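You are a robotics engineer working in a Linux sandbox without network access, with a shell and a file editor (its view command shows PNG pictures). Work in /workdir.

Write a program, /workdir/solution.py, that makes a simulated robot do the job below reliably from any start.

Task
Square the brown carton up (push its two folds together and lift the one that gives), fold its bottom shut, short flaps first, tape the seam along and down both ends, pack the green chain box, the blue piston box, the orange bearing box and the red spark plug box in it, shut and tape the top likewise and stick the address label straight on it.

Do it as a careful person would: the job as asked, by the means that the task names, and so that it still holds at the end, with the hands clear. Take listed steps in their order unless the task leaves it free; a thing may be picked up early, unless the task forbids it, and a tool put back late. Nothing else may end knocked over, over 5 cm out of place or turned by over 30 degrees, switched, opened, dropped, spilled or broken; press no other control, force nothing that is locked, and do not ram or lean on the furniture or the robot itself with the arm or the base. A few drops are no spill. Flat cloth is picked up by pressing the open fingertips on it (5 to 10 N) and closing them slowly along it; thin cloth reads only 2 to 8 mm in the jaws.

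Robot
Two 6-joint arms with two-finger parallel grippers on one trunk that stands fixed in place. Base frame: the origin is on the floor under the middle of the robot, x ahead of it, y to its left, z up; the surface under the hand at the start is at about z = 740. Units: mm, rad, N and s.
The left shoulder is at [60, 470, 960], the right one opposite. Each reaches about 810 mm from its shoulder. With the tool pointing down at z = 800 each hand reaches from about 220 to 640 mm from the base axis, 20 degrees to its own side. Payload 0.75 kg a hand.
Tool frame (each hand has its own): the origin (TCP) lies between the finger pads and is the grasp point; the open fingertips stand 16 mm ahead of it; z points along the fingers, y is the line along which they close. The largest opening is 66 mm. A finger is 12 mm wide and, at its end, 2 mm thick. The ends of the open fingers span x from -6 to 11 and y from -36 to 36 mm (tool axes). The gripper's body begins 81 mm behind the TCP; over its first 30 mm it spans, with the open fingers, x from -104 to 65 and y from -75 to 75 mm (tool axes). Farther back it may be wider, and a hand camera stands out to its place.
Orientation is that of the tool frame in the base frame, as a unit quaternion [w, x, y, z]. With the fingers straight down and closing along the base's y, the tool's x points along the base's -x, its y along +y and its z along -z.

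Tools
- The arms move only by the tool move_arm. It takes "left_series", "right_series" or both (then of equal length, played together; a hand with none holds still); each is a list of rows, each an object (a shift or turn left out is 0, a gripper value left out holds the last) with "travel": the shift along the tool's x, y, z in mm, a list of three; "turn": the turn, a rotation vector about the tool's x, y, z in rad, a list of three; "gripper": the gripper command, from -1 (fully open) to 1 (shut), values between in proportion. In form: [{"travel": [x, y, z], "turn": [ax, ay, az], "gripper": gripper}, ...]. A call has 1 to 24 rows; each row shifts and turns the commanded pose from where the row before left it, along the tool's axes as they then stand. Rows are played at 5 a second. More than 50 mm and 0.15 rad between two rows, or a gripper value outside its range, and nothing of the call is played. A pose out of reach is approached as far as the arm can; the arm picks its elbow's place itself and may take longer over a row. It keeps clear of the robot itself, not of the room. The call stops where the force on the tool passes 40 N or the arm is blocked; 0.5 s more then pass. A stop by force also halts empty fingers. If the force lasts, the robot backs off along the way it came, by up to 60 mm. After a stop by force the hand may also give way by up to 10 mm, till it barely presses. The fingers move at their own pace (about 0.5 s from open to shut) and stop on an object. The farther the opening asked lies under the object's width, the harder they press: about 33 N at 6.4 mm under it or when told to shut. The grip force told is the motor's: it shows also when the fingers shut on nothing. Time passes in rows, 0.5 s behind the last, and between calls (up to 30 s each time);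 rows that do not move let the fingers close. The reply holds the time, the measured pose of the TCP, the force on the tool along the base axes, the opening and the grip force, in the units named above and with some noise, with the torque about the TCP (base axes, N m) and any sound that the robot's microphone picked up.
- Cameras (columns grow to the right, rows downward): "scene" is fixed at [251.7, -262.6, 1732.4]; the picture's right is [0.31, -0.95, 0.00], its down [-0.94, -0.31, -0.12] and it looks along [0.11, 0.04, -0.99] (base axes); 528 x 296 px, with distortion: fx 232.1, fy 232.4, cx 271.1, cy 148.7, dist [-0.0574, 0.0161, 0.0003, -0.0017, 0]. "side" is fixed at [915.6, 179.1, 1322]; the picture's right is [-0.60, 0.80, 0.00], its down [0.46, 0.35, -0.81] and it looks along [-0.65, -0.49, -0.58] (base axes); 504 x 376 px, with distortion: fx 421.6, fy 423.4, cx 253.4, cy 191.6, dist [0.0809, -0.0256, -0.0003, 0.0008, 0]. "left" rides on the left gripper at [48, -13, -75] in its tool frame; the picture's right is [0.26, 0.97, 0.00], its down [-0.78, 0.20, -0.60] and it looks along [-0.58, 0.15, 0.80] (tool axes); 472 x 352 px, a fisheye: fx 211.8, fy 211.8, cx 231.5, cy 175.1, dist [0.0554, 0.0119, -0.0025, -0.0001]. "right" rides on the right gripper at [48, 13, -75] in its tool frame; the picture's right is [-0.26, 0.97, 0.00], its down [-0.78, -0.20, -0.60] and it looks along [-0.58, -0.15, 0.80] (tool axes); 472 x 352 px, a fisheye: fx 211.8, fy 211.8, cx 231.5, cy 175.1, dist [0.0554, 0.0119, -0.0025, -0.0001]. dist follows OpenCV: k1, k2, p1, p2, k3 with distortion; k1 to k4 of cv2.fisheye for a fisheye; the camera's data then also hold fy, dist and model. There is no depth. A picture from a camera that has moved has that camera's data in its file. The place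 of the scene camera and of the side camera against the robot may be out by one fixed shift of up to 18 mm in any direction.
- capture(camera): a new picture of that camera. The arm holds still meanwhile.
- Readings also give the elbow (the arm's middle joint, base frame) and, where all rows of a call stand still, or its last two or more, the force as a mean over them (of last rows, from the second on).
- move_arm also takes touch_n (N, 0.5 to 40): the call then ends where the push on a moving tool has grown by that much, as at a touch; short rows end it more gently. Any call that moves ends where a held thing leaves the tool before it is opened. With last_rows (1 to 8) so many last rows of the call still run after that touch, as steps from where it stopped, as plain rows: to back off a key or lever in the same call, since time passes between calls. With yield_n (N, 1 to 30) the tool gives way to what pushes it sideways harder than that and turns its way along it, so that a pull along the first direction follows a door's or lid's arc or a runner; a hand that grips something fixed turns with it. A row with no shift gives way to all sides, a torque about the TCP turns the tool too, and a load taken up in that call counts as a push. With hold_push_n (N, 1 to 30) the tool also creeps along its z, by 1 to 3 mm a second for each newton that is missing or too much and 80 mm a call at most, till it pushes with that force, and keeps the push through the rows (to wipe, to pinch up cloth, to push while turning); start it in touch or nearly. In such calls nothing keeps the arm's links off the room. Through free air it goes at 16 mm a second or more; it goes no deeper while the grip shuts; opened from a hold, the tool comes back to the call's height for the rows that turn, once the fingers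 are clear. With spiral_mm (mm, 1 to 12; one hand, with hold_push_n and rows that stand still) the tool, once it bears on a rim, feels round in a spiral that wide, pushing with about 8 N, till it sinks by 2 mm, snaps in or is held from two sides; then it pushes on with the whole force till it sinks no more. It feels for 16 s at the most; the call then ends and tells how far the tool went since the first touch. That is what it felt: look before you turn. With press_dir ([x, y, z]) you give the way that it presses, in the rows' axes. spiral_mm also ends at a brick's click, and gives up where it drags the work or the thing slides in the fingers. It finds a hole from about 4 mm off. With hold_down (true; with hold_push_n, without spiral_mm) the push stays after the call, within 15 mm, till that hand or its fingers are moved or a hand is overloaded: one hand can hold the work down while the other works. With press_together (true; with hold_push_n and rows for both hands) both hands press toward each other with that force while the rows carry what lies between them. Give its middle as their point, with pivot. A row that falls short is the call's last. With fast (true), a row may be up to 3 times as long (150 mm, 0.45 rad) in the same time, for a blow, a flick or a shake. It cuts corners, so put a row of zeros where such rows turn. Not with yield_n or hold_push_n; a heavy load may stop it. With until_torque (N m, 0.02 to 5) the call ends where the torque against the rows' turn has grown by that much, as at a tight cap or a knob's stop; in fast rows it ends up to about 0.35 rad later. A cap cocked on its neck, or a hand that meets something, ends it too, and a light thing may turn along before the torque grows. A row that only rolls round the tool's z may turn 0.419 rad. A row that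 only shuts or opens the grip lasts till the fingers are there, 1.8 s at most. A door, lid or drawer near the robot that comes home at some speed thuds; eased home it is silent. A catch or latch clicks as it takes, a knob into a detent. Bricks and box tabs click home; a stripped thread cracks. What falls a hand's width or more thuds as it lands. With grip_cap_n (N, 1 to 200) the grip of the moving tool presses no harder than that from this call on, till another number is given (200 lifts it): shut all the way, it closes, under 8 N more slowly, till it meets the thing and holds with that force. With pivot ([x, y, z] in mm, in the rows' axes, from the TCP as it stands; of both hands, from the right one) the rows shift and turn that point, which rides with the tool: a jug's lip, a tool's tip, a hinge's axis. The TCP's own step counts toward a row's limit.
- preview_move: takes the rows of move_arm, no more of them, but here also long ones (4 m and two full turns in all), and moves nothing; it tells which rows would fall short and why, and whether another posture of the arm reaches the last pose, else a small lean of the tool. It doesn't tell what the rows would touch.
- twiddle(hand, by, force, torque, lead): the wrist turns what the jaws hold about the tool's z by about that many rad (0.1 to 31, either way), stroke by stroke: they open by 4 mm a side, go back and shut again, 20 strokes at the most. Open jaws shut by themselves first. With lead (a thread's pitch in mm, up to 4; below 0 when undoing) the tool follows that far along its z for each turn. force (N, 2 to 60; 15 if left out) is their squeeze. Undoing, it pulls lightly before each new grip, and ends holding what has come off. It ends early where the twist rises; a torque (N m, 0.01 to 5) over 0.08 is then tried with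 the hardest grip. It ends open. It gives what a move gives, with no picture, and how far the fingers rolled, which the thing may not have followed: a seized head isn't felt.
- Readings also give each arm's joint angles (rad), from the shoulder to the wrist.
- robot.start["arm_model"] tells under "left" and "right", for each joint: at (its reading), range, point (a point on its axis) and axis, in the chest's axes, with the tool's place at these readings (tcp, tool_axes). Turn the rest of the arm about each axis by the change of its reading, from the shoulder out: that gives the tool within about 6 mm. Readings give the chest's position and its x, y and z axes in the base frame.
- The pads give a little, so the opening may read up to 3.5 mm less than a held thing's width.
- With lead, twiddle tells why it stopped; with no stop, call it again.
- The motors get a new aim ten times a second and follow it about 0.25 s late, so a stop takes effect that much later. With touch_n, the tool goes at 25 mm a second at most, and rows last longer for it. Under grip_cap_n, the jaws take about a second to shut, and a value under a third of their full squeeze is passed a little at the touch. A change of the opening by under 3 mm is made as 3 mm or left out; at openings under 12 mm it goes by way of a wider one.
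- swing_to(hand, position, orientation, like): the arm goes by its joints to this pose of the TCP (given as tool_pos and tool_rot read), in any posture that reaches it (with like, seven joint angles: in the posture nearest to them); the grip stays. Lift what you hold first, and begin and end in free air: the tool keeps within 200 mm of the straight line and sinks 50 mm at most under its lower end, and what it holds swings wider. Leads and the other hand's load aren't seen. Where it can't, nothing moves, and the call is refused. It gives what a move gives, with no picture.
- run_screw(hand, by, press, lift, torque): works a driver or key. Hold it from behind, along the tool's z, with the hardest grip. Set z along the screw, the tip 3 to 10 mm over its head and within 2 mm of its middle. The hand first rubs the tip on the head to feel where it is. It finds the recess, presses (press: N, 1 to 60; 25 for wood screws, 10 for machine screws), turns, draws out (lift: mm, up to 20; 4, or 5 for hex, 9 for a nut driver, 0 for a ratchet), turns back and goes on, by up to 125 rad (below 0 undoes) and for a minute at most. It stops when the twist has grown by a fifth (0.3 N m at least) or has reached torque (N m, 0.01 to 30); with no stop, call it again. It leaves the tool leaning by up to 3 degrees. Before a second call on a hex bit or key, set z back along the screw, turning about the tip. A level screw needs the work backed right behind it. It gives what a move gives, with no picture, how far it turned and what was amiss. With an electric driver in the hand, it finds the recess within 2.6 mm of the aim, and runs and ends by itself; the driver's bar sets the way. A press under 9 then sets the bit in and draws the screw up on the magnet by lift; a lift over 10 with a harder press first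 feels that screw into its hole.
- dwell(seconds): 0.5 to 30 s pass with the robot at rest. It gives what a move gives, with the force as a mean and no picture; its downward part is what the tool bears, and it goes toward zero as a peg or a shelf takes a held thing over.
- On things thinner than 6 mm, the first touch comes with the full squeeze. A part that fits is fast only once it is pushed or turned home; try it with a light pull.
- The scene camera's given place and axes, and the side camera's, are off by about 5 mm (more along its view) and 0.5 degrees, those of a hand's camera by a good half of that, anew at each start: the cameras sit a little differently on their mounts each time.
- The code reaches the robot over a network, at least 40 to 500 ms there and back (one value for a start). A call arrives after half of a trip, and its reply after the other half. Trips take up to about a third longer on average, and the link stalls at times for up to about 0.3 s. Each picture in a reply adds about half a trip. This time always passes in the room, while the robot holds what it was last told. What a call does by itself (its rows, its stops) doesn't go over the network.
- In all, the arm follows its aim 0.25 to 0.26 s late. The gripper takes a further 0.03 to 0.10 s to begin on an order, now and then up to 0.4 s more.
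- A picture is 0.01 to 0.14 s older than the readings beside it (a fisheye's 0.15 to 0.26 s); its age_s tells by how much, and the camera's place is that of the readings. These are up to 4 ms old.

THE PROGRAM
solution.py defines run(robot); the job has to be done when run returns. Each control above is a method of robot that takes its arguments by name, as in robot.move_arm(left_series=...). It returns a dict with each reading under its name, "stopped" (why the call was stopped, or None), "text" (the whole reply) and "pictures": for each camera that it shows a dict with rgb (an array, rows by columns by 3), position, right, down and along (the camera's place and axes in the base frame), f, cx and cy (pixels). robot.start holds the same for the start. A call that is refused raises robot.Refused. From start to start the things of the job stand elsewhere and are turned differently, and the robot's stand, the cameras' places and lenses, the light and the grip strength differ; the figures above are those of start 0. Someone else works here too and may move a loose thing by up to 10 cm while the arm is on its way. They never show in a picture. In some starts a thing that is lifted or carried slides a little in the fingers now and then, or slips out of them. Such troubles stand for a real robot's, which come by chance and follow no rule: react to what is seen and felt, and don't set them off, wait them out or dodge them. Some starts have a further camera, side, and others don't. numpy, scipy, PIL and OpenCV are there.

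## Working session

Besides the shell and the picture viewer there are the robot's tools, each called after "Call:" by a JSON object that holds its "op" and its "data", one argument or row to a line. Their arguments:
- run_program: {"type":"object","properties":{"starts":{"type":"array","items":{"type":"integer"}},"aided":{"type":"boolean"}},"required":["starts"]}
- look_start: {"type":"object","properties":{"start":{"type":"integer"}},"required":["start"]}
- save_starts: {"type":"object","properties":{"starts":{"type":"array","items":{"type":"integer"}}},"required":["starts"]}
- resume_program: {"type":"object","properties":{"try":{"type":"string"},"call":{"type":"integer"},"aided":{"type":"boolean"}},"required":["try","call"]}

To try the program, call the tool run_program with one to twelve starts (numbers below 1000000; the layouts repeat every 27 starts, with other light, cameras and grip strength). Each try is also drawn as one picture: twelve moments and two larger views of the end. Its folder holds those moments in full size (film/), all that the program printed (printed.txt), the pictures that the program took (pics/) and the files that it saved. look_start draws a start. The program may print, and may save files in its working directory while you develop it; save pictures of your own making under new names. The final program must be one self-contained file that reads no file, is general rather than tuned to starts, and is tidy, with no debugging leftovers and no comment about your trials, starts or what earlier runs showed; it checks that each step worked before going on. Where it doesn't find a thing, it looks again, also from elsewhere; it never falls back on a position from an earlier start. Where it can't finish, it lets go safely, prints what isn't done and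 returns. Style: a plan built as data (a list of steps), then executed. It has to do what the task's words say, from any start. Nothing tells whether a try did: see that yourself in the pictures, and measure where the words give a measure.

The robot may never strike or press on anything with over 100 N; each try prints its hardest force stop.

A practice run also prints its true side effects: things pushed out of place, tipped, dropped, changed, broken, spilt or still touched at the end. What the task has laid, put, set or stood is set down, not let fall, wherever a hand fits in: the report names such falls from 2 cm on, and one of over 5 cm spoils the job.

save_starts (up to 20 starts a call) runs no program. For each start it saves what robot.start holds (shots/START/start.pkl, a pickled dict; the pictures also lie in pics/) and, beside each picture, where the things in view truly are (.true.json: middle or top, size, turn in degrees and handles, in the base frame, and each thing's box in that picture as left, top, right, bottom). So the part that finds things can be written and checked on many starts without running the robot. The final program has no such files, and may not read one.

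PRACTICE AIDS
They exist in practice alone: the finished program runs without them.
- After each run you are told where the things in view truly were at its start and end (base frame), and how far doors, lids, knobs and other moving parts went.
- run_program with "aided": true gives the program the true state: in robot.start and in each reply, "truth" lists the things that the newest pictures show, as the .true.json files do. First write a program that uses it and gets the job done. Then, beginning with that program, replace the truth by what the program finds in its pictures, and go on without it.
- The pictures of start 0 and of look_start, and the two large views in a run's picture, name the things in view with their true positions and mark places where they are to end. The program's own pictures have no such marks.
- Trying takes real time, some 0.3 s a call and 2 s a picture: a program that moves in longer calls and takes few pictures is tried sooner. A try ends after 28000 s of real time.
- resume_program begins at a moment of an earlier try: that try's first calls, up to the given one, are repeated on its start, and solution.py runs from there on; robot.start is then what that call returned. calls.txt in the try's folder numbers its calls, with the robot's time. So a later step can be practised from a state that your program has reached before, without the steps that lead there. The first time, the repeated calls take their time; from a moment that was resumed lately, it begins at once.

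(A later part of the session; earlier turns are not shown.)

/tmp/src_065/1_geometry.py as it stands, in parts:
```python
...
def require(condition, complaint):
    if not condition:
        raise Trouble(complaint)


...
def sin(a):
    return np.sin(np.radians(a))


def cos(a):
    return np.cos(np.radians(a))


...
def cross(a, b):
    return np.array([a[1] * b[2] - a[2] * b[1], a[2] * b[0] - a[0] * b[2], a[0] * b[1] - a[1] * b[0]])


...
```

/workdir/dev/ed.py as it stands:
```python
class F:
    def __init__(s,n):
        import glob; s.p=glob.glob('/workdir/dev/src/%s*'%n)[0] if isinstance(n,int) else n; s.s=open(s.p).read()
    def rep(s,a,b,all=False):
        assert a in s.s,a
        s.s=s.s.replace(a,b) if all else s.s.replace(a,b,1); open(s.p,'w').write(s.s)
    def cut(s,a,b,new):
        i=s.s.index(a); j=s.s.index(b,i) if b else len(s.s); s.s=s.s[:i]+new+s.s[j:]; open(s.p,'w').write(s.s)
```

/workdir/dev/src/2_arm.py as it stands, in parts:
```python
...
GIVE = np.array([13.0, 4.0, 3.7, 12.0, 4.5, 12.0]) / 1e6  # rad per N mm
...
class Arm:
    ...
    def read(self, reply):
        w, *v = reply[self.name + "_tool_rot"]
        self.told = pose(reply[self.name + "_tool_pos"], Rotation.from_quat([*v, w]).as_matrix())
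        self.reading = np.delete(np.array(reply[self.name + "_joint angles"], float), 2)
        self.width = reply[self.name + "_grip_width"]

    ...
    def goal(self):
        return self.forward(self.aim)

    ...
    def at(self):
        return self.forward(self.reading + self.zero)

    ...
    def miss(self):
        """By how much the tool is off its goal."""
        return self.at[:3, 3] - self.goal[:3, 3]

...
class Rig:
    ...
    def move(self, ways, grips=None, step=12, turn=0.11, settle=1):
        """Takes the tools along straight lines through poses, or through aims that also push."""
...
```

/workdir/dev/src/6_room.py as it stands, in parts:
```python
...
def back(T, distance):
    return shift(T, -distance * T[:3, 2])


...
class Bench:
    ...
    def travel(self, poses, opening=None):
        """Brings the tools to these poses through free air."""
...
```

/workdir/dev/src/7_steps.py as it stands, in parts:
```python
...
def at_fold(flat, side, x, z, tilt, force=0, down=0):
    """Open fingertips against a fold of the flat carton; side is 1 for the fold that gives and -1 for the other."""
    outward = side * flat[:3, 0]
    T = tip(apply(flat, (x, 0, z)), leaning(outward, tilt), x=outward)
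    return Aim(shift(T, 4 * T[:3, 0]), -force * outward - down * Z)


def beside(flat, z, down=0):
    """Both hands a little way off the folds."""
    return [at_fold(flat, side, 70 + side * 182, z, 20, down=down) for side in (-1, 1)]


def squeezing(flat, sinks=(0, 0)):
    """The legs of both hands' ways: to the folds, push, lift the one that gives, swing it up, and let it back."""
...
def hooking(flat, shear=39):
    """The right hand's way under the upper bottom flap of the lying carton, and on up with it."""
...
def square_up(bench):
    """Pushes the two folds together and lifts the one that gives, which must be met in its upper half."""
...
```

```bash
cd /workdir && cat dev/src/8_plan.py && grep -n '^def \|^class ' dev/src/*.py
```

```text
# ---------------------------------------------------------------- the plan

# After a mishap in a step, the work is taken up again so many steps back. If a step fails for good, the work
# ends there, unless the later steps can do without it.
Step = namedtuple("Step", "what action arguments back vital", defaults=[(), 0, True])
TRIES = 4
ASIDE = (-25, -150, 0)


def closing(side):
    return [Step("set the carton at the work place to shut its " + side, carry_to_station),
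            Step("spread the %s long flaps" % side, spread_long_flaps, back=1),
            Step("fold the %s short flaps" % side, fold_short_flaps, back=2),
            Step("fold the %s long flaps" % side, fold_long_flaps),
            Step("have the carton in place to tape its " + side, carry_to_station),
            Step("take the tape gun for the " + side, take_gun),
            Step("tape the %s seam" % side, tape_seam, back=2),
            Step("put the tape gun back after the " + side, return_gun, vital=False),
            Step("inspect the %s tape" % side, inspect_tape, back=4, vital=False)]


PLAN = [Step("find the things", survey),
        Step("clear a place to work", clear_station),
        Step("bring the flat carton within reach", position_carton, back=1),
        Step("square the carton up", square_up, back=1),
        Step("stand it on its top flaps", stand_up),
        Step("bend it past square", overfold_walls),
        *closing("bottom"),
        Step("turn the carton upright", turn_over),
        Step("set the upright carton at the work place", carry_to_station),
        Step("spread the long flaps for packing", spread_long_flaps, back=1),
        Step("push the carton aside", push_carton, [ASIDE]),
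        Step("pack the orange bearing box", pack, ["orange bearing box", [0], 46, 16, 8]),
        Step("pack the blue piston box", pack, ["blue piston box", [180], -17, -3, 8]),
        Step("pack the green chain box", pack, ["green chain box", [90, 270], -4, 0, 50]),
        Step("pack the red spark plug box", pack, ["red spark plug box", [90, 270], -3, 0, 72]),
        Step("push the carton back", push_carton, [(0, 0, 0)], vital=False),
        *closing("top"),
        Step("take the address label", take_label),
        Step("stick the address label on", stick_label, back=1),
        Step("inspect the address label", inspect_label, vital=False),
        Step("take the hands clear", clear_hands)]

RECOVERY = [Step("back off", withdraw),
            Step("put down what the hands hold", empty_hands),
            Step("find the carton again", refind_carton),
            Step("lay a fallen box flat", lay_flat)]


def attempt(bench, step):
    """Carries a step out, and tells whether it worked."""
    try:
        step.action(bench, *step.arguments)
    except (Trouble, bench.rig.robot.Refused) as trouble:
        print("Could not %s: %s." % (step.what, trouble))
        return False
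    return True


def execute(bench, plan):
    """Works through the plan, and returns the steps that are left undone."""
    number, failures, skipped = 0, Counter(), []
    while number < len(plan):
        step, bench.retry, bench.coming = plan[number], failures[number], None
        if attempt(bench, step):
            number += 1
            continue
        failures[number] += 1
        recovered = any(all(attempt(bench, remedy) for remedy in RECOVERY) for _ in range(TRIES))
        if recovered and failures[number] < TRIES:
            number = max(0, number - step.back)
        elif step.vital or bench.held:
            attempt(bench, plan[-1])
            break
        else:
            skipped.append(step)
            number += 1
    return skipped + plan[number:]


def run(robot):
    undone = execute(Bench(robot), PLAN)
    print("Not done: %s." % "; ".join(step.what for step in undone) if undone else "The carton is packed and labelled.")
dev/src/1_geometry.py:21:class Trouble(Exception):
dev/src/1_geometry.py:25:def require(condition, complaint):
dev/src/1_geometry.py:32:def sin(a):
dev/src/1_geometry.py:36:def cos(a):
dev/src/1_geometry.py:40:def wrap(a, period=360):
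dev/src/1_geometry.py:44:def norm(v):
dev/src/1_geometry.py:48:def unit(v):
dev/src/1_geometry.py:53:def cross(a, b):
dev/src/1_geometry.py:57:def heading(a):
dev/src/1_geometry.py:61:def bearing(v):
dev/src/1_geometry.py:65:def rx(a):
dev/src/1_geometry.py:70:def ry(a):
dev/src/1_geometry.py:75:def rz(a):
dev/src/1_geometry.py:80:def rotvec(R):
dev/src/1_geometry.py:84:def pose(p=NONE, R=np.eye(3)):
dev/src/1_geometry.py:90:def nudge(v):
dev/src/1_geometry.py:95:def inverse(T):
dev/src/1_geometry.py:99:def apply(T, points):
dev/src/1_geometry.py:103:def shift(T, d):
dev/src/1_geometry.py:107:def about(point, R):
dev/src/1_geometry.py:111:def between(A, B, k):
dev/src/1_geometry.py:116:def apart(A, B):
dev/src/1_geometry.py:121:def axes(z, x=None, y=None):
dev/src/1_geometry.py:129:def leaning(toward, tilt):
dev/src/1_geometry.py:134:def tip(point, z, x=None, y=None):
dev/src/1_geometry.py:140:def solid(T, low, high):
dev/src/1_geometry.py:145:def gaps(balls, solids):
dev/src/1_geometry.py:154:def moved(T, balls):
dev/src/1_geometry.py:158:def filling(solids, step=30):
dev/src/2_arm.py:23:class Arm:
dev/src/2_arm.py:133:def clearance(a, b):
dev/src/2_arm.py:138:def as_aims(way):
dev/src/2_arm.py:143:def subdivide(ways, step, turn):
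dev/src/2_arm.py:157:class Rig:
dev/src/3_view.py:3:def camera_pose(picture):
dev/src/3_view.py:8:def sample(image, pixels):
dev/src/3_view.py:16:def disc(radius):
dev/src/3_view.py:20:def ramp(value, zero, one):
dev/src/3_view.py:24:def level_grid(x, y, z, step):
dev/src/3_view.py:49:class View:
dev/src/3_view.py:113:def learn_camera(arm, views):
dev/src/3_view.py:127:def from_above(views, kinds, grid):
dev/src/3_view.py:139:def spot(views, zones, height, x, y, turns, step=2.5, taken=()):
dev/src/3_view.py:162:def edges(solids, step=6):
dev/src/3_view.py:178:def hidden(points, eye, solids):
dev/src/3_view.py:189:class Outline:
dev/src/3_view.py:250:def landmarks(view):
dev/src/3_view.py:267:class Calibration:
dev/src/4_things.py:7:class Thing:
dev/src/4_things.py:56:def rim(kind, weight, x, y, gap, width):
dev/src/4_things.py:63:def small_box(name, length, width, height):
dev/src/4_things.py:72:class Gun(Thing):
dev/src/4_things.py:82:def tape_gun():
dev/src/4_things.py:90:def address_label():
dev/src/4_things.py:99:def stuck_label(height):
dev/src/4_things.py:104:def flat_carton():
dev/src/4_things.py:115:class Poster(Thing):
dev/src/4_things.py:122:def poster():
dev/src/4_things.py:128:def table_edge(views):
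dev/src/4_things.py:134:def table_spots(views, edge):
dev/src/5_carton.py:8:class Carton:
dev/src/5_carton.py:74:def on_table(x, y, turn):
dev/src/5_carton.py:78:def lying(flat, shear):
dev/src/5_carton.py:84:def outline_of(views, carton, step=8):
dev/src/5_carton.py:88:def flap_seen(views, carton, i):
dev/src/5_carton.py:111:def settled(views, carton, afar=False):
dev/src/5_carton.py:120:def likeliest(views, guesses):
dev/src/6_room.py:8:def overlook(x, y, z, toward, tilt):
dev/src/6_room.py:13:def back(T, distance):
dev/src/6_room.py:17:def ease(arm, way, solids, opening=None, load=None):
dev/src/6_room.py:34:def best(options, rate, enough=12, what="move"):
dev/src/6_room.py:47:def spaced(arm, corners):
dev/src/6_room.py:57:def routes(arm, q, solids):
dev/src/6_room.py:85:def timed(found, waits):
dev/src/6_room.py:92:def passage(rig, goals, solids):
dev/src/6_room.py:113:def viewpoints(arm, point, distance, toward=None):
dev/src/6_room.py:134:class Bench:
dev/src/7_steps.py:3:def level(T):
dev/src/7_steps.py:8:def station_at(edge):
dev/src/7_steps.py:14:def survey(bench):
dev/src/7_steps.py:38:def approach(bench, arm, thing, hold, distance):
dev/src/7_steps.py:48:def holds(box, tilt, offset=0):
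dev/src/7_steps.py:56:def width_of(box):
dev/src/7_steps.py:60:def jaws_for(box):
dev/src/7_steps.py:64:def room_to_take(bench, arm, box, T):
dev/src/7_steps.py:74:def room_above(box, T, solids):
dev/src/7_steps.py:79:def pick(bench, arm, box, hold):
dev/src/7_steps.py:97:def release(bench, arm, opening):
dev/src/7_steps.py:105:def relay(bench, box, near, suits):
dev/src/7_steps.py:141:def first_stand(bench):
dev/src/7_steps.py:146:def clear_station(bench):
dev/src/7_steps.py:166:def at_fold(flat, side, x, z, tilt, force=0, down=0):
dev/src/7_steps.py:173:def beside(flat, z, down=0):
dev/src/7_steps.py:178:def squeezing(flat, sinks=(0, 0)):
dev/src/7_steps.py:192:def hooking(flat, shear=39):
dev/src/7_steps.py:202:def workable(bench, flat, solids):
dev/src/7_steps.py:222:def obstructs(bench, flat, box, T=None):
dev/src/7_steps.py:227:def drag_course(bench, gone=(), movable=()):
dev/src/7_steps.py:257:def find_flat(bench):
dev/src/7_steps.py:263:def position_carton(bench):
dev/src/7_steps.py:283:def square_up(bench):
dev/src/7_steps.py:318:def stand_up(bench):
dev/src/7_steps.py:341:def overfold_walls(bench):
dev/src/7_steps.py:368:def carry_to_station(bench):
dev/src/7_steps.py:420:def fold(bench, stroke):
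dev/src/7_steps.py:441:def spread_long_flaps(bench):
dev/src/7_steps.py:449:def fold_short_flaps(bench):
dev/src/7_steps.py:459:def fold_long_flaps(bench):
dev/src/7_steps.py:487:def take_gun(bench):
dev/src/7_steps.py:508:def rolling(arm, carton, rows):
dev/src/7_steps.py:517:def roll_pressing(bench, track, leg):
dev/src/7_steps.py:528:def seam_in(view, carton):
dev/src/7_steps.py:539:def steer(bench):
dev/src/7_steps.py:555:def roll_down(bench, track):
dev/src/7_steps.py:570:def tape_seam(bench):
dev/src/7_steps.py:609:def return_gun(bench):
dev/src/7_steps.py:633:def inspect_tape(bench):
dev/src/7_steps.py:651:def turn_over(bench):
dev/src/7_steps.py:695:def push_carton(bench, offset):
dev/src/7_steps.py:718:def lies_inside(carton, view, box):
dev/src/7_steps.py:726:def pack(bench, name, turns, x, offset, floor):
dev/src/7_steps.py:772:def laying(carton, grasp, x, z):
dev/src/7_steps.py:777:def on_feeder(view, label):
dev/src/7_steps.py:784:def take_label(bench):
dev/src/7_steps.py:813:def stick_label(bench):
dev/src/7_steps.py:837:def inspect_label(bench):
dev/src/7_steps.py:847:def clear_hands(bench):
dev/src/7_steps.py:853:def withdraw(bench):
dev/src/7_steps.py:873:def empty_hands(bench):
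dev/src/7_steps.py:882:def lay_flat(bench):
dev/src/7_steps.py:908:def refind_carton(bench):
dev/src/8_plan.py:10:def closing(side):
dev/src/8_plan.py:50:def attempt(bench, step):
dev/src/8_plan.py:60:def execute(bench, plan):
dev/src/8_plan.py:81:def run(robot):
```

```bash
cd /workdir && sed -n '1,340p' dev/src/7_steps.py
```

```text
# ---------------------------------------------------------------- steps: finding things and handling boxes

def level(T):
    """The pose on the table that lies under this one."""
    return on_table(*T[:2, 3], bearing(T[:3, 0]))


def station_at(edge):
    """Where the carton is to stand so that both arms reach it, if the table's front edge lies so far off."""
    beyond = max(0, edge - 292)
    return on_table(385 + beyond, -110 + 0.35 * beyond, 150 - 0.14 * beyond)


def survey(bench):
    """Calibrates both arms on pictures of the table, and finds everything on it."""
    views = bench.sweep()
    for arm in bench.arms:
        learn_camera(arm, views)
    calibration = Calibration(bench.arms, views)
    calibration.refine((12, 6, 3, 1.5))
    for thing in bench.loose:
        thing.find(views, taken=bench.taken(thing))
    calibration.refine((3, 2, 1.5, 1), [thing.solids()[0] for thing in bench.loose[1:] if thing.pose is not None])
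    for arm in bench.arms:
        arm.aim = arm.reading + arm.zero
    bench.edge = table_edge(views)
    bench.spots = table_spots(views, bench.edge)
    if not bench.leaflet.find(views):
        bench.leaflet.pose = on_table(bench.edge + 390, -140, 0)
    lost = [t for t in bench.loose if t.pose is None or not t.find(views, 15, bench.taken(t))]
    if lost:
        views = bench.sweep(50)
        for thing in lost:
            require(thing.find(views, taken=bench.taken(thing)), "the %s is not to be seen" % thing.name)
    bench.station = station_at(bench.edge)


def approach(bench, arm, thing, hold, distance):
    """Brings the open hand before a thing and makes sure of its place. hold() is the tool's pose in its frame."""
    for _ in range(4):
        grasp = hold()
        bench.travel({arm: back(thing.pose @ grasp, distance)}, OPEN)
        if bench.confirm(thing, [bench.rig.look(arm)]):
            return grasp
    raise Trouble("the %s does not stay in its place" % thing.name)


def holds(box, tilt, offset=0):
    """The ways to take a box from above, in its frame; its middle lies by the offset along the tool's x."""
    height = box.parts[0][1][2]
    for turn, sense in product(range(0, 360, box.period), (1, -1) if tilt else (1,)):
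        toward = heading(turn)
        yield tip((max(5, height - 26) + tilt / 10) * Z - offset * toward, leaning(toward, tilt), x=sense * toward)


def width_of(box):
    return 2 * box.parts[0][1][1]


def jaws_for(box):
    return min(OPEN, width_of(box) + 22)


def room_to_take(bench, arm, box, T):
    """How much room an arm has to take a box, or to leave it, with its tool at T."""
    way = [back(T, distance) for distance in (105, 0, 35, 70)] + [shift(T, 45 * Z)]
    room = ease(arm, way, bench.solids(box), jaws_for(box), Load())
    if room < 0:
        return room
    fingers = gaps(arm.balls(arm.solve(T), jaws_for(box))[:TIPS], bench.solids(box)[1:]).min()
    return min(room, 3 * fingers + 6)


def room_above(box, T, solids):
    """How much room a box has at T, and on its way up from there."""
    return gaps(np.vstack([filling(box.solids(shift(T, rise * Z)), 14) for rise in (0, 45, 90, 130)]), solids).min()


def pick(bench, arm, box, hold):
    """Takes a box off the table."""
    grasp = approach(bench, arm, box, hold, 105)
    T = box.pose @ grasp
    bench.move({arm: back(T, 45)}, {arm: jaws_for(box)}, step=20, settle=0)
    bench.move({arm: T}, step=9)
    bench.grip({arm: 0})
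    if not any(abs(arm.width - size) < 5 for size in BOXES[box.name] if size > width_of(box) - 20):
        bench.fallen = box
        raise Trouble("the hand did not get the %s by its sides" % box.name)
    bench.held[arm], arm.load = box, Load(filling(box.solids(inverse(grasp)), 14))
    box.grasp = shift(grasp, np.clip(arm.miss[2], -3, 6) * Z)
    exits = [shift(back(T, 15), 45 * Z + 20 * aside) for aside in (NONE, X, Y, -X, -Y)]
    exits = [T for T in exits if arm.solve(T) is not None] or [T]
    bench.move({arm: max(exits, key=lambda T: min(gaps(arm.balls(arm.solve(T)), bench.solids()[1:]).min(), 14))})
    require(arm.width > 14, "the %s slipped out of the hand" % box.name)


def release(bench, arm, opening):
    if arm.miss[2] > 14:
        bench.slide({arm: (arm.miss[2] - 4) * Z})
    bench.grip({arm: opening})
    arm.load = Load()
    bench.held.pop(arm, None)


def relay(bench, box, near, suits):
    """Moves a box, with whichever hand can, to the spot nearest to a point where it suits."""
    def placing(takes):
        solids = bench.solids(box)[1:]
        spots = bench.spots[gaps(np.pad(bench.spots + 15 * Z, ((0, 0), (0, 1))), solids) > width_of(box) / 2 + 14]
        for spot in spots[np.argsort(norm(spots - near))]:
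            for (arm, hold), swing in product(takes, (0, -30, 30, -70, 70)):
                lean = bearing(-hold[:3, 2] if hold[2, 2] > -0.99 else hold[:3, 0])
                place = on_table(*spot[:2], bearing(arm.shoulder - spot) + swing - lean)
                if (room_above(box, place, solids) > 16
                        and room_to_take(bench, arm, box, place @ hold) > 12 and suits(place)):
                    return arm, hold, place

    def plan(takes):
        rooms = [99 if box in bench.held.values() else room_to_take(bench, arm, box, box.pose @ hold)
                 for arm, hold in takes]
        for low, high in ((14, 999), (7, 14), (0, 7)):
            fitting = [take for take, room in zip(takes, rooms) if low < room <= high]
            found = fitting and placing(fitting)
            if found:
                return found
        raise Trouble("there is no place for the " + box.name)

    if box not in bench.held.values():
        options = [(arm, hold) for tilt in (0, 20, 32, 42, 52) for arm in bench.arms for hold in holds(box, tilt)]
        taker = plan(options)[0]
        pick(bench, taker, box, lambda: plan([option for option in options if option[0] is taker])[1])
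    arm, hold, place = plan([(arm, box.grasp) for arm in bench.held])
    bench.travel({arm: shift(place @ hold, 45 * Z)})
    bench.move({arm: place @ hold}, step=9)
    require(arm.width > 14, "the %s slipped out of the hand" % box.name)
    box.pose = level(arm.at @ inverse(hold))
    release(bench, arm, jaws_for(box))
    bench.move({arm: back(arm.goal, 70)}, step=18, settle=0)


def first_stand(bench):
    """Where the carton is stood up: the frame at the left end of its front wall."""
    return on_table(bench.station[0, 3] - 60, bench.station[1, 3] + 65, -90)


def clear_station(bench):
    """Moves boxes aside that lie where the carton is to be squared up or to stand."""
    zones = [solid(bench.station, (-LONG / 2, -SHORT / 2, -50), (LONG / 2, SHORT / 2, 99)),
             solid(first_stand(bench), (0, 0, -50), (310, SHORT, 99))]

    def room(box, T):
        return gaps(filling(box.solids(T), 8), zones).min()
    boxes = list(bench.boxes.values())
    in_way = [box for box in boxes if room(box, box.pose) < 12]
    others = [box for box in boxes if box not in in_way]
    course = drag_course(bench, in_way, others)
    in_way += [box for box in others if obstructs(bench, course[-1], box)]
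    zones += [bench.flat.solids(T)[0] for T in course]
    for box in sorted(in_way, key=lambda box: -box.place[1]):
        relay(bench, box, box.place + 60 * Y - 30 * X,
              lambda T: room(box, T) > 20 and not obstructs(bench, course[-1], box, T))


# ---------------------------------------------------------------- steps: squaring the carton up

def at_fold(flat, side, x, z, tilt, force=0, down=0):
    """Open fingertips against a fold of the flat carton; side is 1 for the fold that gives and -1 for the other."""
    outward = side * flat[:3, 0]
    T = tip(apply(flat, (x, 0, z)), leaning(outward, tilt), x=outward)
    return Aim(shift(T, 4 * T[:3, 0]), -force * outward - down * Z)


def beside(flat, z, down=0):
    """Both hands a little way off the folds."""
    return [at_fold(flat, side, 70 + side * 182, z, 20, down=down) for side in (-1, 1)]


def squeezing(flat, sinks=(0, 0)):
    """The legs of both hands' ways: to the folds, push, lift the one that gives, swing it up, and let it back."""
    def leg(z, tilt, x, height, force):
        return (at_fold(flat, -1, -100, z + sinks[0], tilt, force, force / 8),
                at_fold(flat, 1, x, height + sinks[1], 20, force))

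    def arc(angle, tilt, force):
        return leg(2 + tilt / 12, tilt, 100 + 140 * cos(angle), 140 * sin(angle) - 4, force)
    return [[leg(3, 20, 240, 8, 0)], [leg(3, 20, 240, 8, 19)],
            [leg(3, 20, 240, 21, 19), leg(3, 20, 237, 40, 19), arc(22, 20, 18), arc(30, 20, 15), arc(40, 20, 12)],
            [arc(50, 32, 7), arc(60, 45, 5), arc(75, 45, 5), arc(90, 45, 5)],
            [leg(6, 45, 150, 135, 0), leg(6, 45, 190, 135, 0)]]


def hooking(flat, shear=39):
    """The right hand's way under the upper bottom flap of the lying carton, and on up with it."""
    def hand(y, z, slope):
        T = pose((140 * cos(shear) + 5, y, z), axes(Y * cos(slope) - Z * sin(slope), x=X))
        return flat @ T
    top = 140 * sin(shear) + 2
    hook = [hand(-126, top + 50, 50), hand(-126, top + 13, 50), hand(-96, top + 14, 50)]
    return hook, [hand(-76, top + 42, 50), hand(-55, top + 72, 50)], [hand(-30, 262, 50), hand(-10, 272, 90)]


def workable(bench, flat, solids):
    """The least room that the hands have for squaring the carton and standing it up, if it lies so."""
    middle, near = apply(flat, (70, 0, 0))[0], apply(flat, [(-110, 0, 0), (250, 0, 0)])[:, 0].min()
    if min(middle - 60, near - 42) < bench.edge:
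        return -99
    legs = sum(squeezing(flat), [beside(flat, 3)])
    rates = [lambda: ease(bench.left, [legs[i][0] for i in (0, 2, -1)], solids, OPEN, Load()),
             lambda: ease(bench.right, [legs[i][1] for i in (0, 2, 4, 11)], solids, OPEN, Load()),
             lambda: ease(bench.right, sum(hooking(flat), []), solids, OPEN, Load()) + 4,
             lambda: gaps(filling(bench.flat.solids(flat), 20), solids[1:]).min() + 4,
             lambda: min(gaps(arm.balls(arm.solve(aim.pose), OPEN)[:TIPS], solids[1:]).min()
                         for arm, aim in zip(bench.arms, legs[0]))]
    least = 99
    for rate in rates:
        least = min(least, rate())
        if least < 0:
            break
    return least


def obstructs(bench, flat, box, T=None):
    """Whether a box would be in the way of the hands that square the carton up."""
    return workable(bench, flat, FIXTURES + box.solids(T)) < min(13, workable(bench, flat, FIXTURES))


def drag_course(bench, gone=(), movable=()):
    """The cheapest course on which to drag the flat carton to where it can be worked on. Moving a box costs, too."""
    start, outline = bench.flat.pose, filling(bench.flat.solids(pose()), 20)
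    outline = outline[(np.abs(outline[:, :2] - (70, 0)) > (160, 110)).any(1)]
    middle, solids = apply(start, (70, 0, 0)), bench.solids(bench.flat, *gone)[1:]

    def askew(node):
        return max(0, abs(wrap(bench.flat.turn + 8 * node[2] + 88)) - 20)
    queue, done, fixed = [(0, (0, 0, 0), 0, [])], set(), bench.solids(bench.flat, *gone, *movable)
    while queue and len(done) < 9000:
        cost, node, _, course = heapq.heappop(queue)
        if not node:
            return course
        if node in done:
            continue
        done.add(node)
        T = shift(about(middle, rz(8 * node[2])) @ start, (20 * node[0], 20 * node[1], 0))
        room = -99 if askew(node) else workable(bench, T, fixed)
        if room >= 4:
            extra = 120 * sum(obstructs(bench, T, box) for box in movable) + 20 * max(0, 13 - room)
            heapq.heappush(queue, (cost + extra, (), len(done), course + [T]))
        cost += 8 * max(0, 8 - gaps(moved(T, outline), solids).min()) - 2.5 * askew(node)
        for step in product((-1, 0, 1), repeat=3):
            following = tuple(np.add(node, step))
            if following not in done:
                entry = cost + 20 * norm(np.array(step)) + 2.5 * askew(following), following, len(done), course + [T]
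                heapq.heappush(queue, entry)
    raise Trouble("there is no place to square the carton up")


def find_flat(bench):
    views = bench.observe(apply(bench.flat.pose, (70, 0, 0)), bench.arms[::-1], 200)
    if not bench.flat.find(views, 130):
        bench.search(bench.flat)


def position_carton(bench):
    """Drags the flat carton under two fingertips until both hands can get at its folds."""
    arm, flat = bench.right, bench.flat
    for enough in (6, 3, 2, 1, 0):
        find_flat(bench)
        if workable(bench, flat.pose, bench.solids(flat)) > enough:
            return
        course, solids = drag_course(bench), bench.solids(flat)
        presses = [tip((100, 0, 8), leaning(toward, tilt), x=sense * toward)
                   for tilt in (0, 15, 30) for toward in (X, -Y, -X, Y) for sense in (1, -1)]
        press = best(presses, lambda P: ease(arm, [T @ P for T in course], solids, OPEN), what="drag the carton")
        bench.travel({arm: shift(course[0] @ press, 35 * Z), bench.left: bench.resting(bench.left)}, OPEN)
        bench.move({arm: [course[0] @ press, Aim(course[0] @ press, -8 * Z)]})
        bench.move({arm: [Aim(T @ press, -8 * Z) for T in course]}, step=9, turn=0.06)
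        bench.move({arm: Aim(shift(arm.goal, -arm.miss * [1, 1, 0]), -8 * Z)})
        flat.pose = level(arm.at @ inverse(press))
        bench.slide({arm: 50 * Z})
    raise Trouble("the carton did not come to lie within reach")


def square_up(bench):
    """Pushes the two folds together and lifts the one that gives, which must be met in its upper half."""
    left, right = bench.arms
    flat = bench.flat.pose

    def follow(leg, step):
        bench.move(dict(zip(bench.arms, map(list, zip(*leg)))), step=step)
        return (right.miss - left.miss) @ flat[:3, 0]
    bench.travel(dict(zip(bench.arms, beside(flat, 40))), OPEN)
    follow([beside(flat, 0, 4)], 8)
    wanted = right.at[2, 3] + (6, 8, 4, 7)[bench.retry % 4]
    sinks = [np.clip(arm.miss[2] - lag, -7, 9) for arm, lag in ((left, 4.5), (right, 2.5))]
    for _ in range(6):
        follow(squeezing(flat, sinks)[0], 5)
        if right.at[2, 3] > wanted - 0.7:
            break
        sinks[1] += min(wanted - right.at[2, 3], 2.5)
    _, push, lift, swing, let_back = squeezing(flat, sinks)
    require(follow(push, 5) > -22, "the fingertips slid over a fold")
    if follow(lift, 6) > 10:
        follow(lift[::-1] + push, 9)
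        raise Trouble("the carton rose without opening")
    follow(swing, 9)
    follow(let_back, 9)
    bench.slide({left: 60 * Z - 40 * flat[:3, 0], right: 50 * Z + 30 * flat[:3, 0]}, step=20, settle=0)
    bench.loose.remove(bench.flat)
    try:
        bench.locate(*[lying(flat, shear) for shear in (39, 35, 43, 30, 48, 4)])
        require(bench.carton.shear > 20, "the carton is still flat")
    except Trouble:
        bench.loose.append(bench.flat)
        bench.carton = None
        raise


def stand_up(bench):
    """Lifts the lying carton by a bottom flap and stands it on its top flaps."""
    arm, carton = bench.right, bench.carton
    if carton.stands:
        return
    flat = carton.pose @ inverse(lying(pose(), carton.shear).pose)
    hook, rise, lift = hooking(flat, carton.shear)
    bench.travel({arm: shift(hook[0], 15 * Z), bench.left: bench.resting(bench.left)}, OPEN)
    bench.move({arm: hook + rise}, step=13)
    bench.grip({arm: 0})
    bench.move({arm: lift[0]}, step=16)
    require(1 < arm.width < 5, "the hand did not get the flap")
    across = SHORT * heading(carton.shear)
    T = first_stand(bench) @ pose((LONG / 2 + 4, 0, 222) + across, axes(-Z, x=X))
    bench.coming = Carton(first_stand(bench) @ pose(LONG / 2 * X + across / 2), carton.shear + 3)
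    bench.move({arm: [lift[1], shift(T, 50 * Z), shift(T, 15 * Z)]}, step=20)
    bench.move({arm: shift(T, -4 * Z)}, step=6)
    require(1 < arm.width < 5, "the flap slipped out of the hand")
    release(bench, arm, 40)
    bench.slide({arm: 70 * Z}, step=18, settle=0)
    bench.locate(bench.coming)
```

```bash
cd /workdir && cat dev/src/2_arm.py; cat dev/off.py; cat /tmp/sq.py
```

```text
# ---------------------------------------------------------------- the arms

LOW = np.array([-3.054, -1.815, 0.035, -3.054, 0.10, -3.054])
HIGH = np.array([3.054, 1.2217, 3.1067, 3.054, 2.199, 3.054])
FLANGE = np.array([[0, 0, 1.0], [0, 1, 0], [-1, 0, 0]])
UPPER_ARM, FOREARM, HAND = np.array([60, 0, 300.0]), 300.0, 200.0
STICKING = np.array([5.0, 11.5, 10.0, 4.0, 2.5, 5.0]) / 1000  # rad by which a moving joint trails
GIVE = np.array([13.0, 4.0, 3.7, 12.0, 4.5, 12.0]) / 1e6  # rad per N mm
OPEN = 66.0

# The hand as balls in the tool frame; a finger's y is counted from its pad.
FINGER = np.array([(x, r, z, r) for z, r, xs in ((12, 3, (-1, 6)), (0, 4, (-3, 9)), (-16, 6, (-4, 12)),
                                                 (-38, 9, (-5, 16)), (-60, 12, (-6, 20))) for x in xs], float)
PALM = np.array([(x, y, -93, 13) for x in (-17, 17) for y in (-62, -31, 0, 31, 62)]
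                + [(46, 0, -82, 19), (-82, 0, -110, 24), (-50, 0, -120, 24),
                   (0, 0, -130, 38), (0, 0, -165, 36), (0, 0, -200, 36)], float)
TIPS = 2 * len(FINGER)

Aim = namedtuple("Aim", "pose push", defaults=[NONE])
Load = namedtuple("Load", "balls weight centre nose", defaults=[np.zeros((0, 4)), 0.0, NONE, NONE])


class Arm:
    """One arm's kinematics and state. Joint angles are true ones: the reading plus the zero error."""

    def __init__(self, name, start):
        self.name = name
        self.side = 1 if name == "right" else -1
        self.shoulder = np.array([60, -470 * self.side, 960.0])
        self.zero = np.zeros(6)
        self.load = Load()
        self.softness, self.lessons = np.array([0.35, 0.7]), [(0.01, 0, 0.0035), (0, 0.01, 0.007)]
        self.read(start)
        self.opening = self.width
        self.mount = inverse(self.told) @ camera_pose(start["pictures"][name])
        self.blind = np.zeros(np.shape(start["pictures"][name]["rgb"])[:2], bool)
        self.table_tones = NONE
        self.emptied = False  # whether what it held has left the fingers
        self.restart()

    def read(self, reply):
        w, *v = reply[self.name + "_tool_rot"]
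        self.told = pose(reply[self.name + "_tool_pos"], Rotation.from_quat([*v, w]).as_matrix())
        self.reading = np.delete(np.array(reply[self.name + "_joint angles"], float), 2)
        self.width = reply[self.name + "_grip_width"]

    def restart(self):
        """Takes the measured pose for the commanded one, which is in doubt at the start and after a stop."""
        self.command, self.order, self.aim = self.told, self.reading, self.reading + self.zero
        self.sense, self.push, self.lost = np.zeros(6), NONE, True

    @property
    def goal(self):
        return self.forward(self.aim)

    @property
    def at(self):
        return self.forward(self.reading + self.zero)

    @property
    def miss(self):
        """By how much the tool is off its goal."""
        return self.at[:3, 3] - self.goal[:3, 3]

    def chain(self, q):
        """The tool's pose, and a point on and the direction of each joint's axis."""
        s, a = self.side, np.degrees(q)
        waist = rz(s * a[0])
        elbow = self.shoulder + waist @ ry(a[1]) @ UPPER_ARM
        forearm = waist @ ry(a[1] + a[2] - 90)
        wrist = elbow + FOREARM * forearm[:, 0]
        rolled = forearm @ rx(s * a[3])
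        hand = rolled @ ry(a[4]) @ rx(s * a[5])
        points = [self.shoulder, self.shoulder, elbow, wrist, wrist, wrist]
        directions = [s * Z, waist[:, 1], waist[:, 1], s * forearm[:, 0], rolled[:, 1], s * hand[:, 0]]
        return pose(wrist + HAND * hand[:, 0], hand @ FLANGE), points, directions

    def forward(self, q):
        return self.chain(q)[0]

    def solve(self, T):
        """The joint angles for a tool pose, elbow up and wrist bent down; None if there are none."""
        w = T[:3, 3] - HAND * T[:3, 2] - self.shoulder
        d, upper, s = norm(w), norm(UPPER_ARM), self.side
        if not 120 < d < upper + FOREARM - 2:
            return None
        waist, rise = np.arctan2(w[1], w[0]), np.arcsin(w[2] / d)
        up = rise + np.arccos((upper ** 2 + d * d - FOREARM ** 2) / (2 * upper * d))
        fore = rise - np.arccos((FOREARM ** 2 + d * d - upper ** 2) / (2 * FOREARM * d))
        lift = np.arctan2(UPPER_ARM[2], UPPER_ARM[0]) - up
        M = (rz(np.degrees(waist)) @ ry(-np.degrees(fore))).T @ T[:3, :3] @ FLANGE.T
        q = np.array([s * waist, lift, np.pi / 2 - lift - fore, s * np.arctan2(M[1, 0], -M[2, 0]),
                      np.arccos(np.clip(M[0, 0], -1, 1)), s * np.arctan2(M[0, 1], M[0, 2])])
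        return q if self.slack(q) > 0 else None

    def slack(self, q):
        """How far the joints are from their ends, in rad."""
        return min((q - self.zero - LOW).min(), (HIGH - q + self.zero).min())

    def yielding(self, q, sense, push):
        """By how much the joints fall short of their order at q: by sag, by friction, and under load and push."""
        T, points, directions = self.chain(q)
        R, load = T[:3, :3], self.load
        upper, fore, hand = points[2] - points[1], points[3] - points[2], 100 * R[:, 2] - 12 * R[:, 0]
        weights = [NONE, 44 * upper + 44 * fore + 33 * hand, 30 * (fore + hand), 70 * hand, 56 * hand, 60 * hand]
        force = push + load.weight * Z
        torque = cross(R @ load.nose, push) + cross(R @ load.centre, load.weight * Z)
        sag = [cross(a, w)[2] / 1e6 for a, w in zip(directions, weights)]
        strain = [a @ (cross(T[:3, 3] - p, force) + torque) for p, a in zip(points, directions)]
        return np.array([sag, STICKING * sense, GIVE * strain])

    def order_for(self, q, sense, push):
        """What the soft joints must be told so that they come to rest at q."""
        return q - self.zero + [*self.softness, 1] @ self.yielding(q, sense, push)

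    def learn(self):
        """Fits this arm's sag and friction anew, after a move through free air."""
        sag, friction, strain = self.yielding(self.aim, self.sense, self.push)
        self.lessons += list(zip(sag, friction, self.order - self.reading - strain))[:3]
        table = np.array(self.lessons)
        self.softness = np.linalg.lstsq(table[:, :2], table[:, 2], rcond=None)[0].clip(0, 1.3)

    def balls(self, q, opening=None, load=None):
        """The arm as balls: the fingers first, then the rest of the hand, the links and the load."""
        T, points, _ = self.chain(q)
        finger = FINGER + [0, (self.opening if opening is None else opening) / 2, 0, 0]
        links = [(*(a + (b - a) * k), 30) for a, b, ks in ((points[3], points[2], np.linspace(0.15, 1, 6)),
                                                           (points[2], points[1], (0.2, 0.4, 0.6))) for k in ks]
        hand = np.vstack([finger, finger * [1, -1, 1, 1], PALM])
        return np.vstack([moved(T, hand), links, moved(T, (load or self.load).balls)])


def clearance(a, b):
    """The least distance between two sets of balls."""
    return (norm(a[:, None, :3] - b[None, :, :3]) - a[:, None, 3] - b[None, :, 3]).min()


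def as_aims(way):
    way = way if isinstance(way, list) else [way]
    return [a if isinstance(a, Aim) else Aim(a) for a in way]


def subdivide(ways, step, turn):
    """Cuts the arms' ways, which are of equal length, into equally many short steps."""
    fine = {arm: way[:1] for arm, way in ways.items()}
    for i in range(1, len(next(iter(ways.values())))):
        legs = {arm: way[i - 1:i + 1] for arm, way in ways.items()}
        rows = max(max(*np.divide(apart(a.pose, b.pose), (step, turn)), norm(a.push - b.push) / 4, 1)
                   for a, b in legs.values())
        rows = int(np.ceil(rows - 1e-6))
        for arm, (a, b) in legs.items():
            fine[arm] += [Aim(between(a.pose, b.pose, k), a.push + (b.push - a.push) * k)
                          for k in np.arange(1, rows + 1) / rows]
    return fine


class Rig:
    """Moves the two arms and takes pictures."""

    def __init__(self, robot):
        self.robot = robot
        self.left, self.right = self.arms = Arm("left", robot.start), Arm("right", robot.start)
        self.sounds = []

    def other(self, arm):
        return self.left if arm is self.right else self.right

    def take(self, reply):
        for arm in self.arms:
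            arm.read(reply)
        for line in reply["text"].splitlines():
            if "heard:" in line:
                self.sounds += line.split("heard:")[1].replace(",", " ").split()
        return reply

    def play(self, paths, grips=None, settle=1, **options):
        """Takes the arms through lists of (joint angles, push); grips are openings in mm."""
        grips, tracks = grips or {}, {}
        length = max([len(path) for path in paths.values()], default=0) + settle
        for arm in (a for a in self.arms if a in paths or a in grips):
            path = paths.get(arm) or [(arm.aim, arm.push)]
            q, sense = arm.aim, arm.sense
            tracks[arm] = [(q, sense, arm.push, arm.order, arm.command)]
            for following, push in path + path[-1:] * (length - len(path)):
                q, sense = following, np.clip(sense + (following - q) / 0.002, -1, 1)
                order = arm.order_for(q, sense, push)
                tracks[arm].append((q, sense, push, order, arm.forward(order)))
            arm.opening = grips.get(arm, arm.opening)
        i = 0
        while i < length:
            if any(np.greater(apart(t[i][4], t[i + 1][4]), (48, 0.145)).any() for t in tracks.values()):
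                for arm, track in tracks.items():
                    middle = [(a + b) / 2 for a, b in zip(track[i][:4], track[i + 1][:4])]
                    track.insert(i + 1, (*middle, arm.forward(middle[3])))
                length += 1
            else:
                i += 1
        for first in range(0, length if tracks else 0, 24):
            self.send({arm: track[first:first + 25] for arm, track in tracks.items()}, grips, options)

    def send(self, tracks, grips, options):
        series = {}
        for arm, track in tracks.items():
            grip = {"gripper": float(1 - 2 * grips[arm] / OPEN)} if arm in grips else {}
            steps = [inverse(a[4]) @ b[4] for a, b in zip(track, track[1:])]
            series[arm.name + "_series"] = [
                {"travel": d[:3, 3].tolist(), "turn": rotvec(d[:3, :3]).tolist(), **grip} for d in steps]
        reply = self.take(self.robot.move_arm(**series, **options))
        for arm, track in tracks.items():
            arm.aim, arm.sense, arm.push, arm.order, arm.command = track[-1]
        if reply["stopped"] or "out of reach" in reply["text"]:
            for arm in tracks:
                arm.restart()
                arm.emptied |= "%s hand): the held thing left" % arm.name in reply["text"]
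            raise Trouble("a move ended early (%s)" % (reply["stopped"] or "out of reach"))

    def anchor(self, arm):
        """Tells the robot the commanded pose outright; all other moves are only steps from it."""
        *v, w = Rotation.from_matrix(arm.command[:3, :3]).as_quat().tolist()
        self.take(self.robot.swing_to(hand=arm.name, position=arm.command[:3, 3].tolist(), orientation=[w, *v],
                                      like=np.insert(arm.order, 2, 0).tolist()))
        arm.lost = False

    def move(self, ways, grips=None, step=12, turn=0.11, settle=1):
        """Takes the tools along straight lines through poses, or through aims that also push."""
        ways = {arm: [Aim(arm.goal, arm.push)] + as_aims(way) for arm, way in ways.items()}
        paths = {arm: [(arm.solve(a.pose), a.push) for a in way[1:]]
                 for arm, way in subdivide(ways, step, turn).items()}
        for arm, path in paths.items():
            qs = [arm.aim] + [q for q, _ in path]
            if any(q is None for q in qs) or np.abs(np.diff(qs, axis=0)).max() > 1:
                raise Trouble("the %s arm cannot follow its way" % arm.name)
        self.play(paths, grips, settle)

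    def grip(self, grips, **options):
        self.play({}, grips, settle=2, **options)
        for arm in grips:
            arm.opening, arm.emptied = arm.width, False

    def slide(self, offsets, **manner):
        """Shifts the tools and ends their push."""
        self.move({arm: shift(arm.goal, offset) for arm, offset in offsets.items()}, **manner)

    def look(self, arm):
        return View(self.robot.capture(camera=arm.name)["pictures"][arm.name], arm, self.other(arm))


"""offline helpers: rebuild views from a dump"""
import glob,sys,time,util
exec(''.join(open(f).read() for f in sorted(glob.glob('/workdir/dev/src/*.py'))))
np.set_printoptions(suppress=True,precision=1,linewidth=200)
def replay(run,sel=None):
    d=util.dump(run); A={h:Arm(h,d['start']) for h in ('left','right')}; V=[]; tr=util.truth(int(run.split('start')[1])%27)
    for p in d['pics']:
        if p['cam'] in A and (sel is None or len(V)<sel):
            tr.update(p['truth'])
            for h in A: A[h].reading=p['q'][h]
            V.append(View(p['pic'],A[p['cam']],A['left' if p['cam']=='right' else 'right']))
            V[-1].rgb=p['pic']['rgb']
    return list(A.values()),V,tr
def composite(V,z,step=1.5,x=(150,850),y=(-700,450)):
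    g=level_grid(x,y,z,step); S=0;W=1e-6
    for v in V:
        px=v.project(g); w=v.shows(px)*(300/norm(g-v.pose[:3,3]))**6; S=S+sample(v.rgb.astype(np.float32),px)*w[...,None]; W=W+w
    return (S/W[...,None]).astype(np.uint8)[::-1,::-1].copy()
import re
def bench_of(run,step=None):
    """Bench as it was at the end (or after a step) of a run, and its views"""
    import pickle
    H=open('/workdir/dev/harness.py').read(); exec(H[H.index('def _enc'):H.index('def key_of')],globals())
    run=run if run.startswith('/') else '/workdir/runs/'+run
    d=util.dump(run)
    class R: start=d['start']; Refused=Exception
    b=Bench(R); st=d['state']
    if step: st=[s for s in pickle.load(open(run+'/snaps.pkl','rb'))['snaps'] if step in s['done']][0]['state']
    restore(b,st); b.d=d
    def view(n):
        p=[p for p in d['pics'] if p['n']==n][0]; keep=[(a.reading,a.opening) for a in b.arms]
        for a in b.arms: a.reading=p['q'][a.name]; a.opening=p['w'][a.name]
        a=getattr(b,p['cam']); v=View(p['pic'],a,b.rig.other(a)); v.rgb=p['pic']['rgb']; v.truth=p['truth']
        for a,k in zip(b.arms,keep): a.reading,a.opening=k
        return v
    b.view=view
    return b
def draw(v,solids,col=(0,255,0),img=None,lines=None):
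    img=v.rgb.copy() if img is None else img
    P=(lines or edges(solids,4))[0]; P=P[~hidden(P,v.eye,solids)]
    for x,y in v.project(P):
        if 0<=x<img.shape[1] and 0<=y<img.shape[0]: img[int(y+.5)%img.shape[0],int(x+.5)%img.shape[1]]=col
    return img
import re,glob
for f in sorted(glob.glob('runs/086*/log.txt')):
    L=open(f).read().split('== ')
    for blk in L:
        if not blk.startswith('square the carton up'): continue
        rows=[l for l in blk.split('\n') if l.startswith('#') and ' R [' in l and ' L [' in l]
        def z(l,a):
            m=re.search(a+r' \[\s*(-?\d+)\s+(-?\d+)\s+(-?\d+)\] e\[\s*(-?\d+)\s+(-?\d+)\s+(-?\d+)\]',l); return [int(x) for x in m.groups()]
        t=[i for i,l in enumerate(rows) if 'p[ 0  0 -4]' in l]
        if not t: continue
        i=t[0]; p=[j for j in range(i+1,len(rows)) if 'p[' in rows[j]]
        if len(p)<2: continue
        j=p[0]
        print(f[5:-8],'R',z(rows[j-1],'R')[2]-z(rows[i],'R')[2],z(rows[j],'R')[2]-z(rows[i],'R')[2],'L',z(rows[j],'L')[2]-z(rows[i],'L')[2],'push e',z(rows[j],'R')[4]-z(rows[j],'L')[4],'lift e',z(rows[j+1],'R')[4]-z(rows[j+1],'L')[4],'TROUBLE' if 'TROUBLE' in blk else '')
```

```bash
cd /workdir && cat > /tmp/e1.py <<'EOF'
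import sys
sys.path.insert(0,'/workdir/dev')
from ed import F
f=F(7)
s=open('/workdir/dev/src/7_steps.py').read()
a=s.index('def squeezing('); b=s.index('def hooking(')
s=s[:a]+'''def squeezing(flat, sinks=(0, 0), push=19):
    """The legs of both hands' ways: to the folds, push, lift the one that gives, swing it up, and let it back."""
    def leg(z, tilt, x, height, force):
        return (at_fold(flat, -1, -100, z + sinks[0], tilt, force, force / 8),
                at_fold(flat, 1, x, height + sinks[1], 20, force))

    def arc(angle, tilt, force):
        return leg(2 + tilt / 12, tilt, 100 + 140 * cos(angle), 140 * sin(angle) - 4, force)
    return [[leg(3, 20, 240, 8, 0)], [leg(3, 20, 240, 8, push)],
            [leg(3, 20, 240, 21, push), leg(3, 20, 237, 40, push), arc(22, 20, 0.93 * push), arc(30, 20, 15),
             arc(40, 20, 12)],
            [arc(50, 32, 7), arc(60, 45, 5), arc(75, 45, 5), arc(90, 45, 5)],
            [leg(6, 45, 150, 135, 0), leg(6, 45, 190, 135, 0)]]


'''+s[b:]
a=s.index('def square_up('); b=s.index('    follow(swing, 9)\n')
s=s[:a]+'''def square_up(bench):
    """Pushes the two folds together and lifts the one that gives. If the carton rises unopened, it pushes anew."""
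    left, right = bench.arms
    flat = bench.flat.pose

    def follow(leg, step):
        bench.move(dict(zip(bench.arms, map(list, zip(*leg)))), step=step)
        return (right.miss - left.miss) @ flat[:3, 0]

    def meet(height):
        sinks = list(lags)
        for _ in range(6):
            follow(squeezing(flat, sinks)[0], 5)
            if right.at[2, 3] > height - 0.7:
                break
            sinks[1] += min(height - right.at[2, 3], 2.5)
        return sinks
    bench.travel(dict(zip(bench.arms, beside(flat, 40))), OPEN)
    follow([beside(flat, 0, 4)], 8)
    table, lags = right.at[2, 3], [np.clip(arm.miss[2] - 4.5, -7, 7) for arm in bench.arms]
    lever = max(abs(cross(arm.goal[:3, 3] - arm.shoulder, flat[:3, 0])[2]) for arm in bench.arms)
    for height, force in ((4, 19), (4.5, 22), (3, 22), (5.5, 21), (4, 22)):
        _, push, lift, swing, let_back = squeezing(flat, meet(table + height), min(force, BENDING / GIVE[0] / lever))
        require(follow(push, 5) > -22, "the fingertips slid over a fold")
        spread = follow(lift, 6)
        require(spread > -22, "the fingertips slid over a fold")
        if spread <= 10:
            break
        follow(lift[::-1] + push, 9)
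    require(spread <= 10, "the carton rose without opening")
'''+s[b:]
open('/workdir/dev/src/7_steps.py','w').write(s)
F(2).rep('''OPEN = 66.0
''','''BENDING = 0.116  # rad by which a joint may give before the arm counts as blocked
OPEN = 66.0
''')
EOF
python /tmp/e1.py; dev/build; grep -n "lift e\|" /dev/null; python /tmp/sq.py; ls runs | tail -30
```

```text
2458 solution.py
086_start104 R 8 7 L 1 push e -5 lift e -20 TROUBLE
086_start112 R 6 7 L 1 push e 2 lift e 45 TROUBLE
086_start112 R 3 3 L 1 push e 1 lift e -2 
086_start115 R 6 6 L 0 push e 2 lift e 3 
086_start118 R 6 7 L 0 push e 1 lift e 41 TROUBLE
086_start118 R 4 4 L -1 push e 2 lift e -1 
086_start125 R 6 7 L 0 push e 4 lift e 44 TROUBLE
086_start125 R 4 6 L 0 push e 5 lift e -1 
086_start128 R 6 6 L 0 push e 3 lift e 3 
086_start129 R 7 6 L 0 push e 0 lift e -1 
086_start130 R 7 8 L -1 push e 2 lift e 65 TROUBLE
086_start130 R 4 5 L 0 push e 4 lift e 2 
086_start132 R 5 6 L 0 push e 4 lift e 2 
086_start134 R 6 7 L 0 push e 2 lift e 48 TROUBLE
086_start134 R 3 4 L 1 push e 0 lift e -4 
079_start81
080_start100
080_start101
080_start102
080_start103
080_start104
080_start105
080_start106
080_start107
080_start82
080_start87
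080_start98
080_start99
081_start104
082_start82
083_start82
084_start82
085_start82
086_start104
086_start112
086_start115
086_start118
086_start125
086_start128
086_start129
086_start130
086_start132
086_start134
087_start104
088_start104
```

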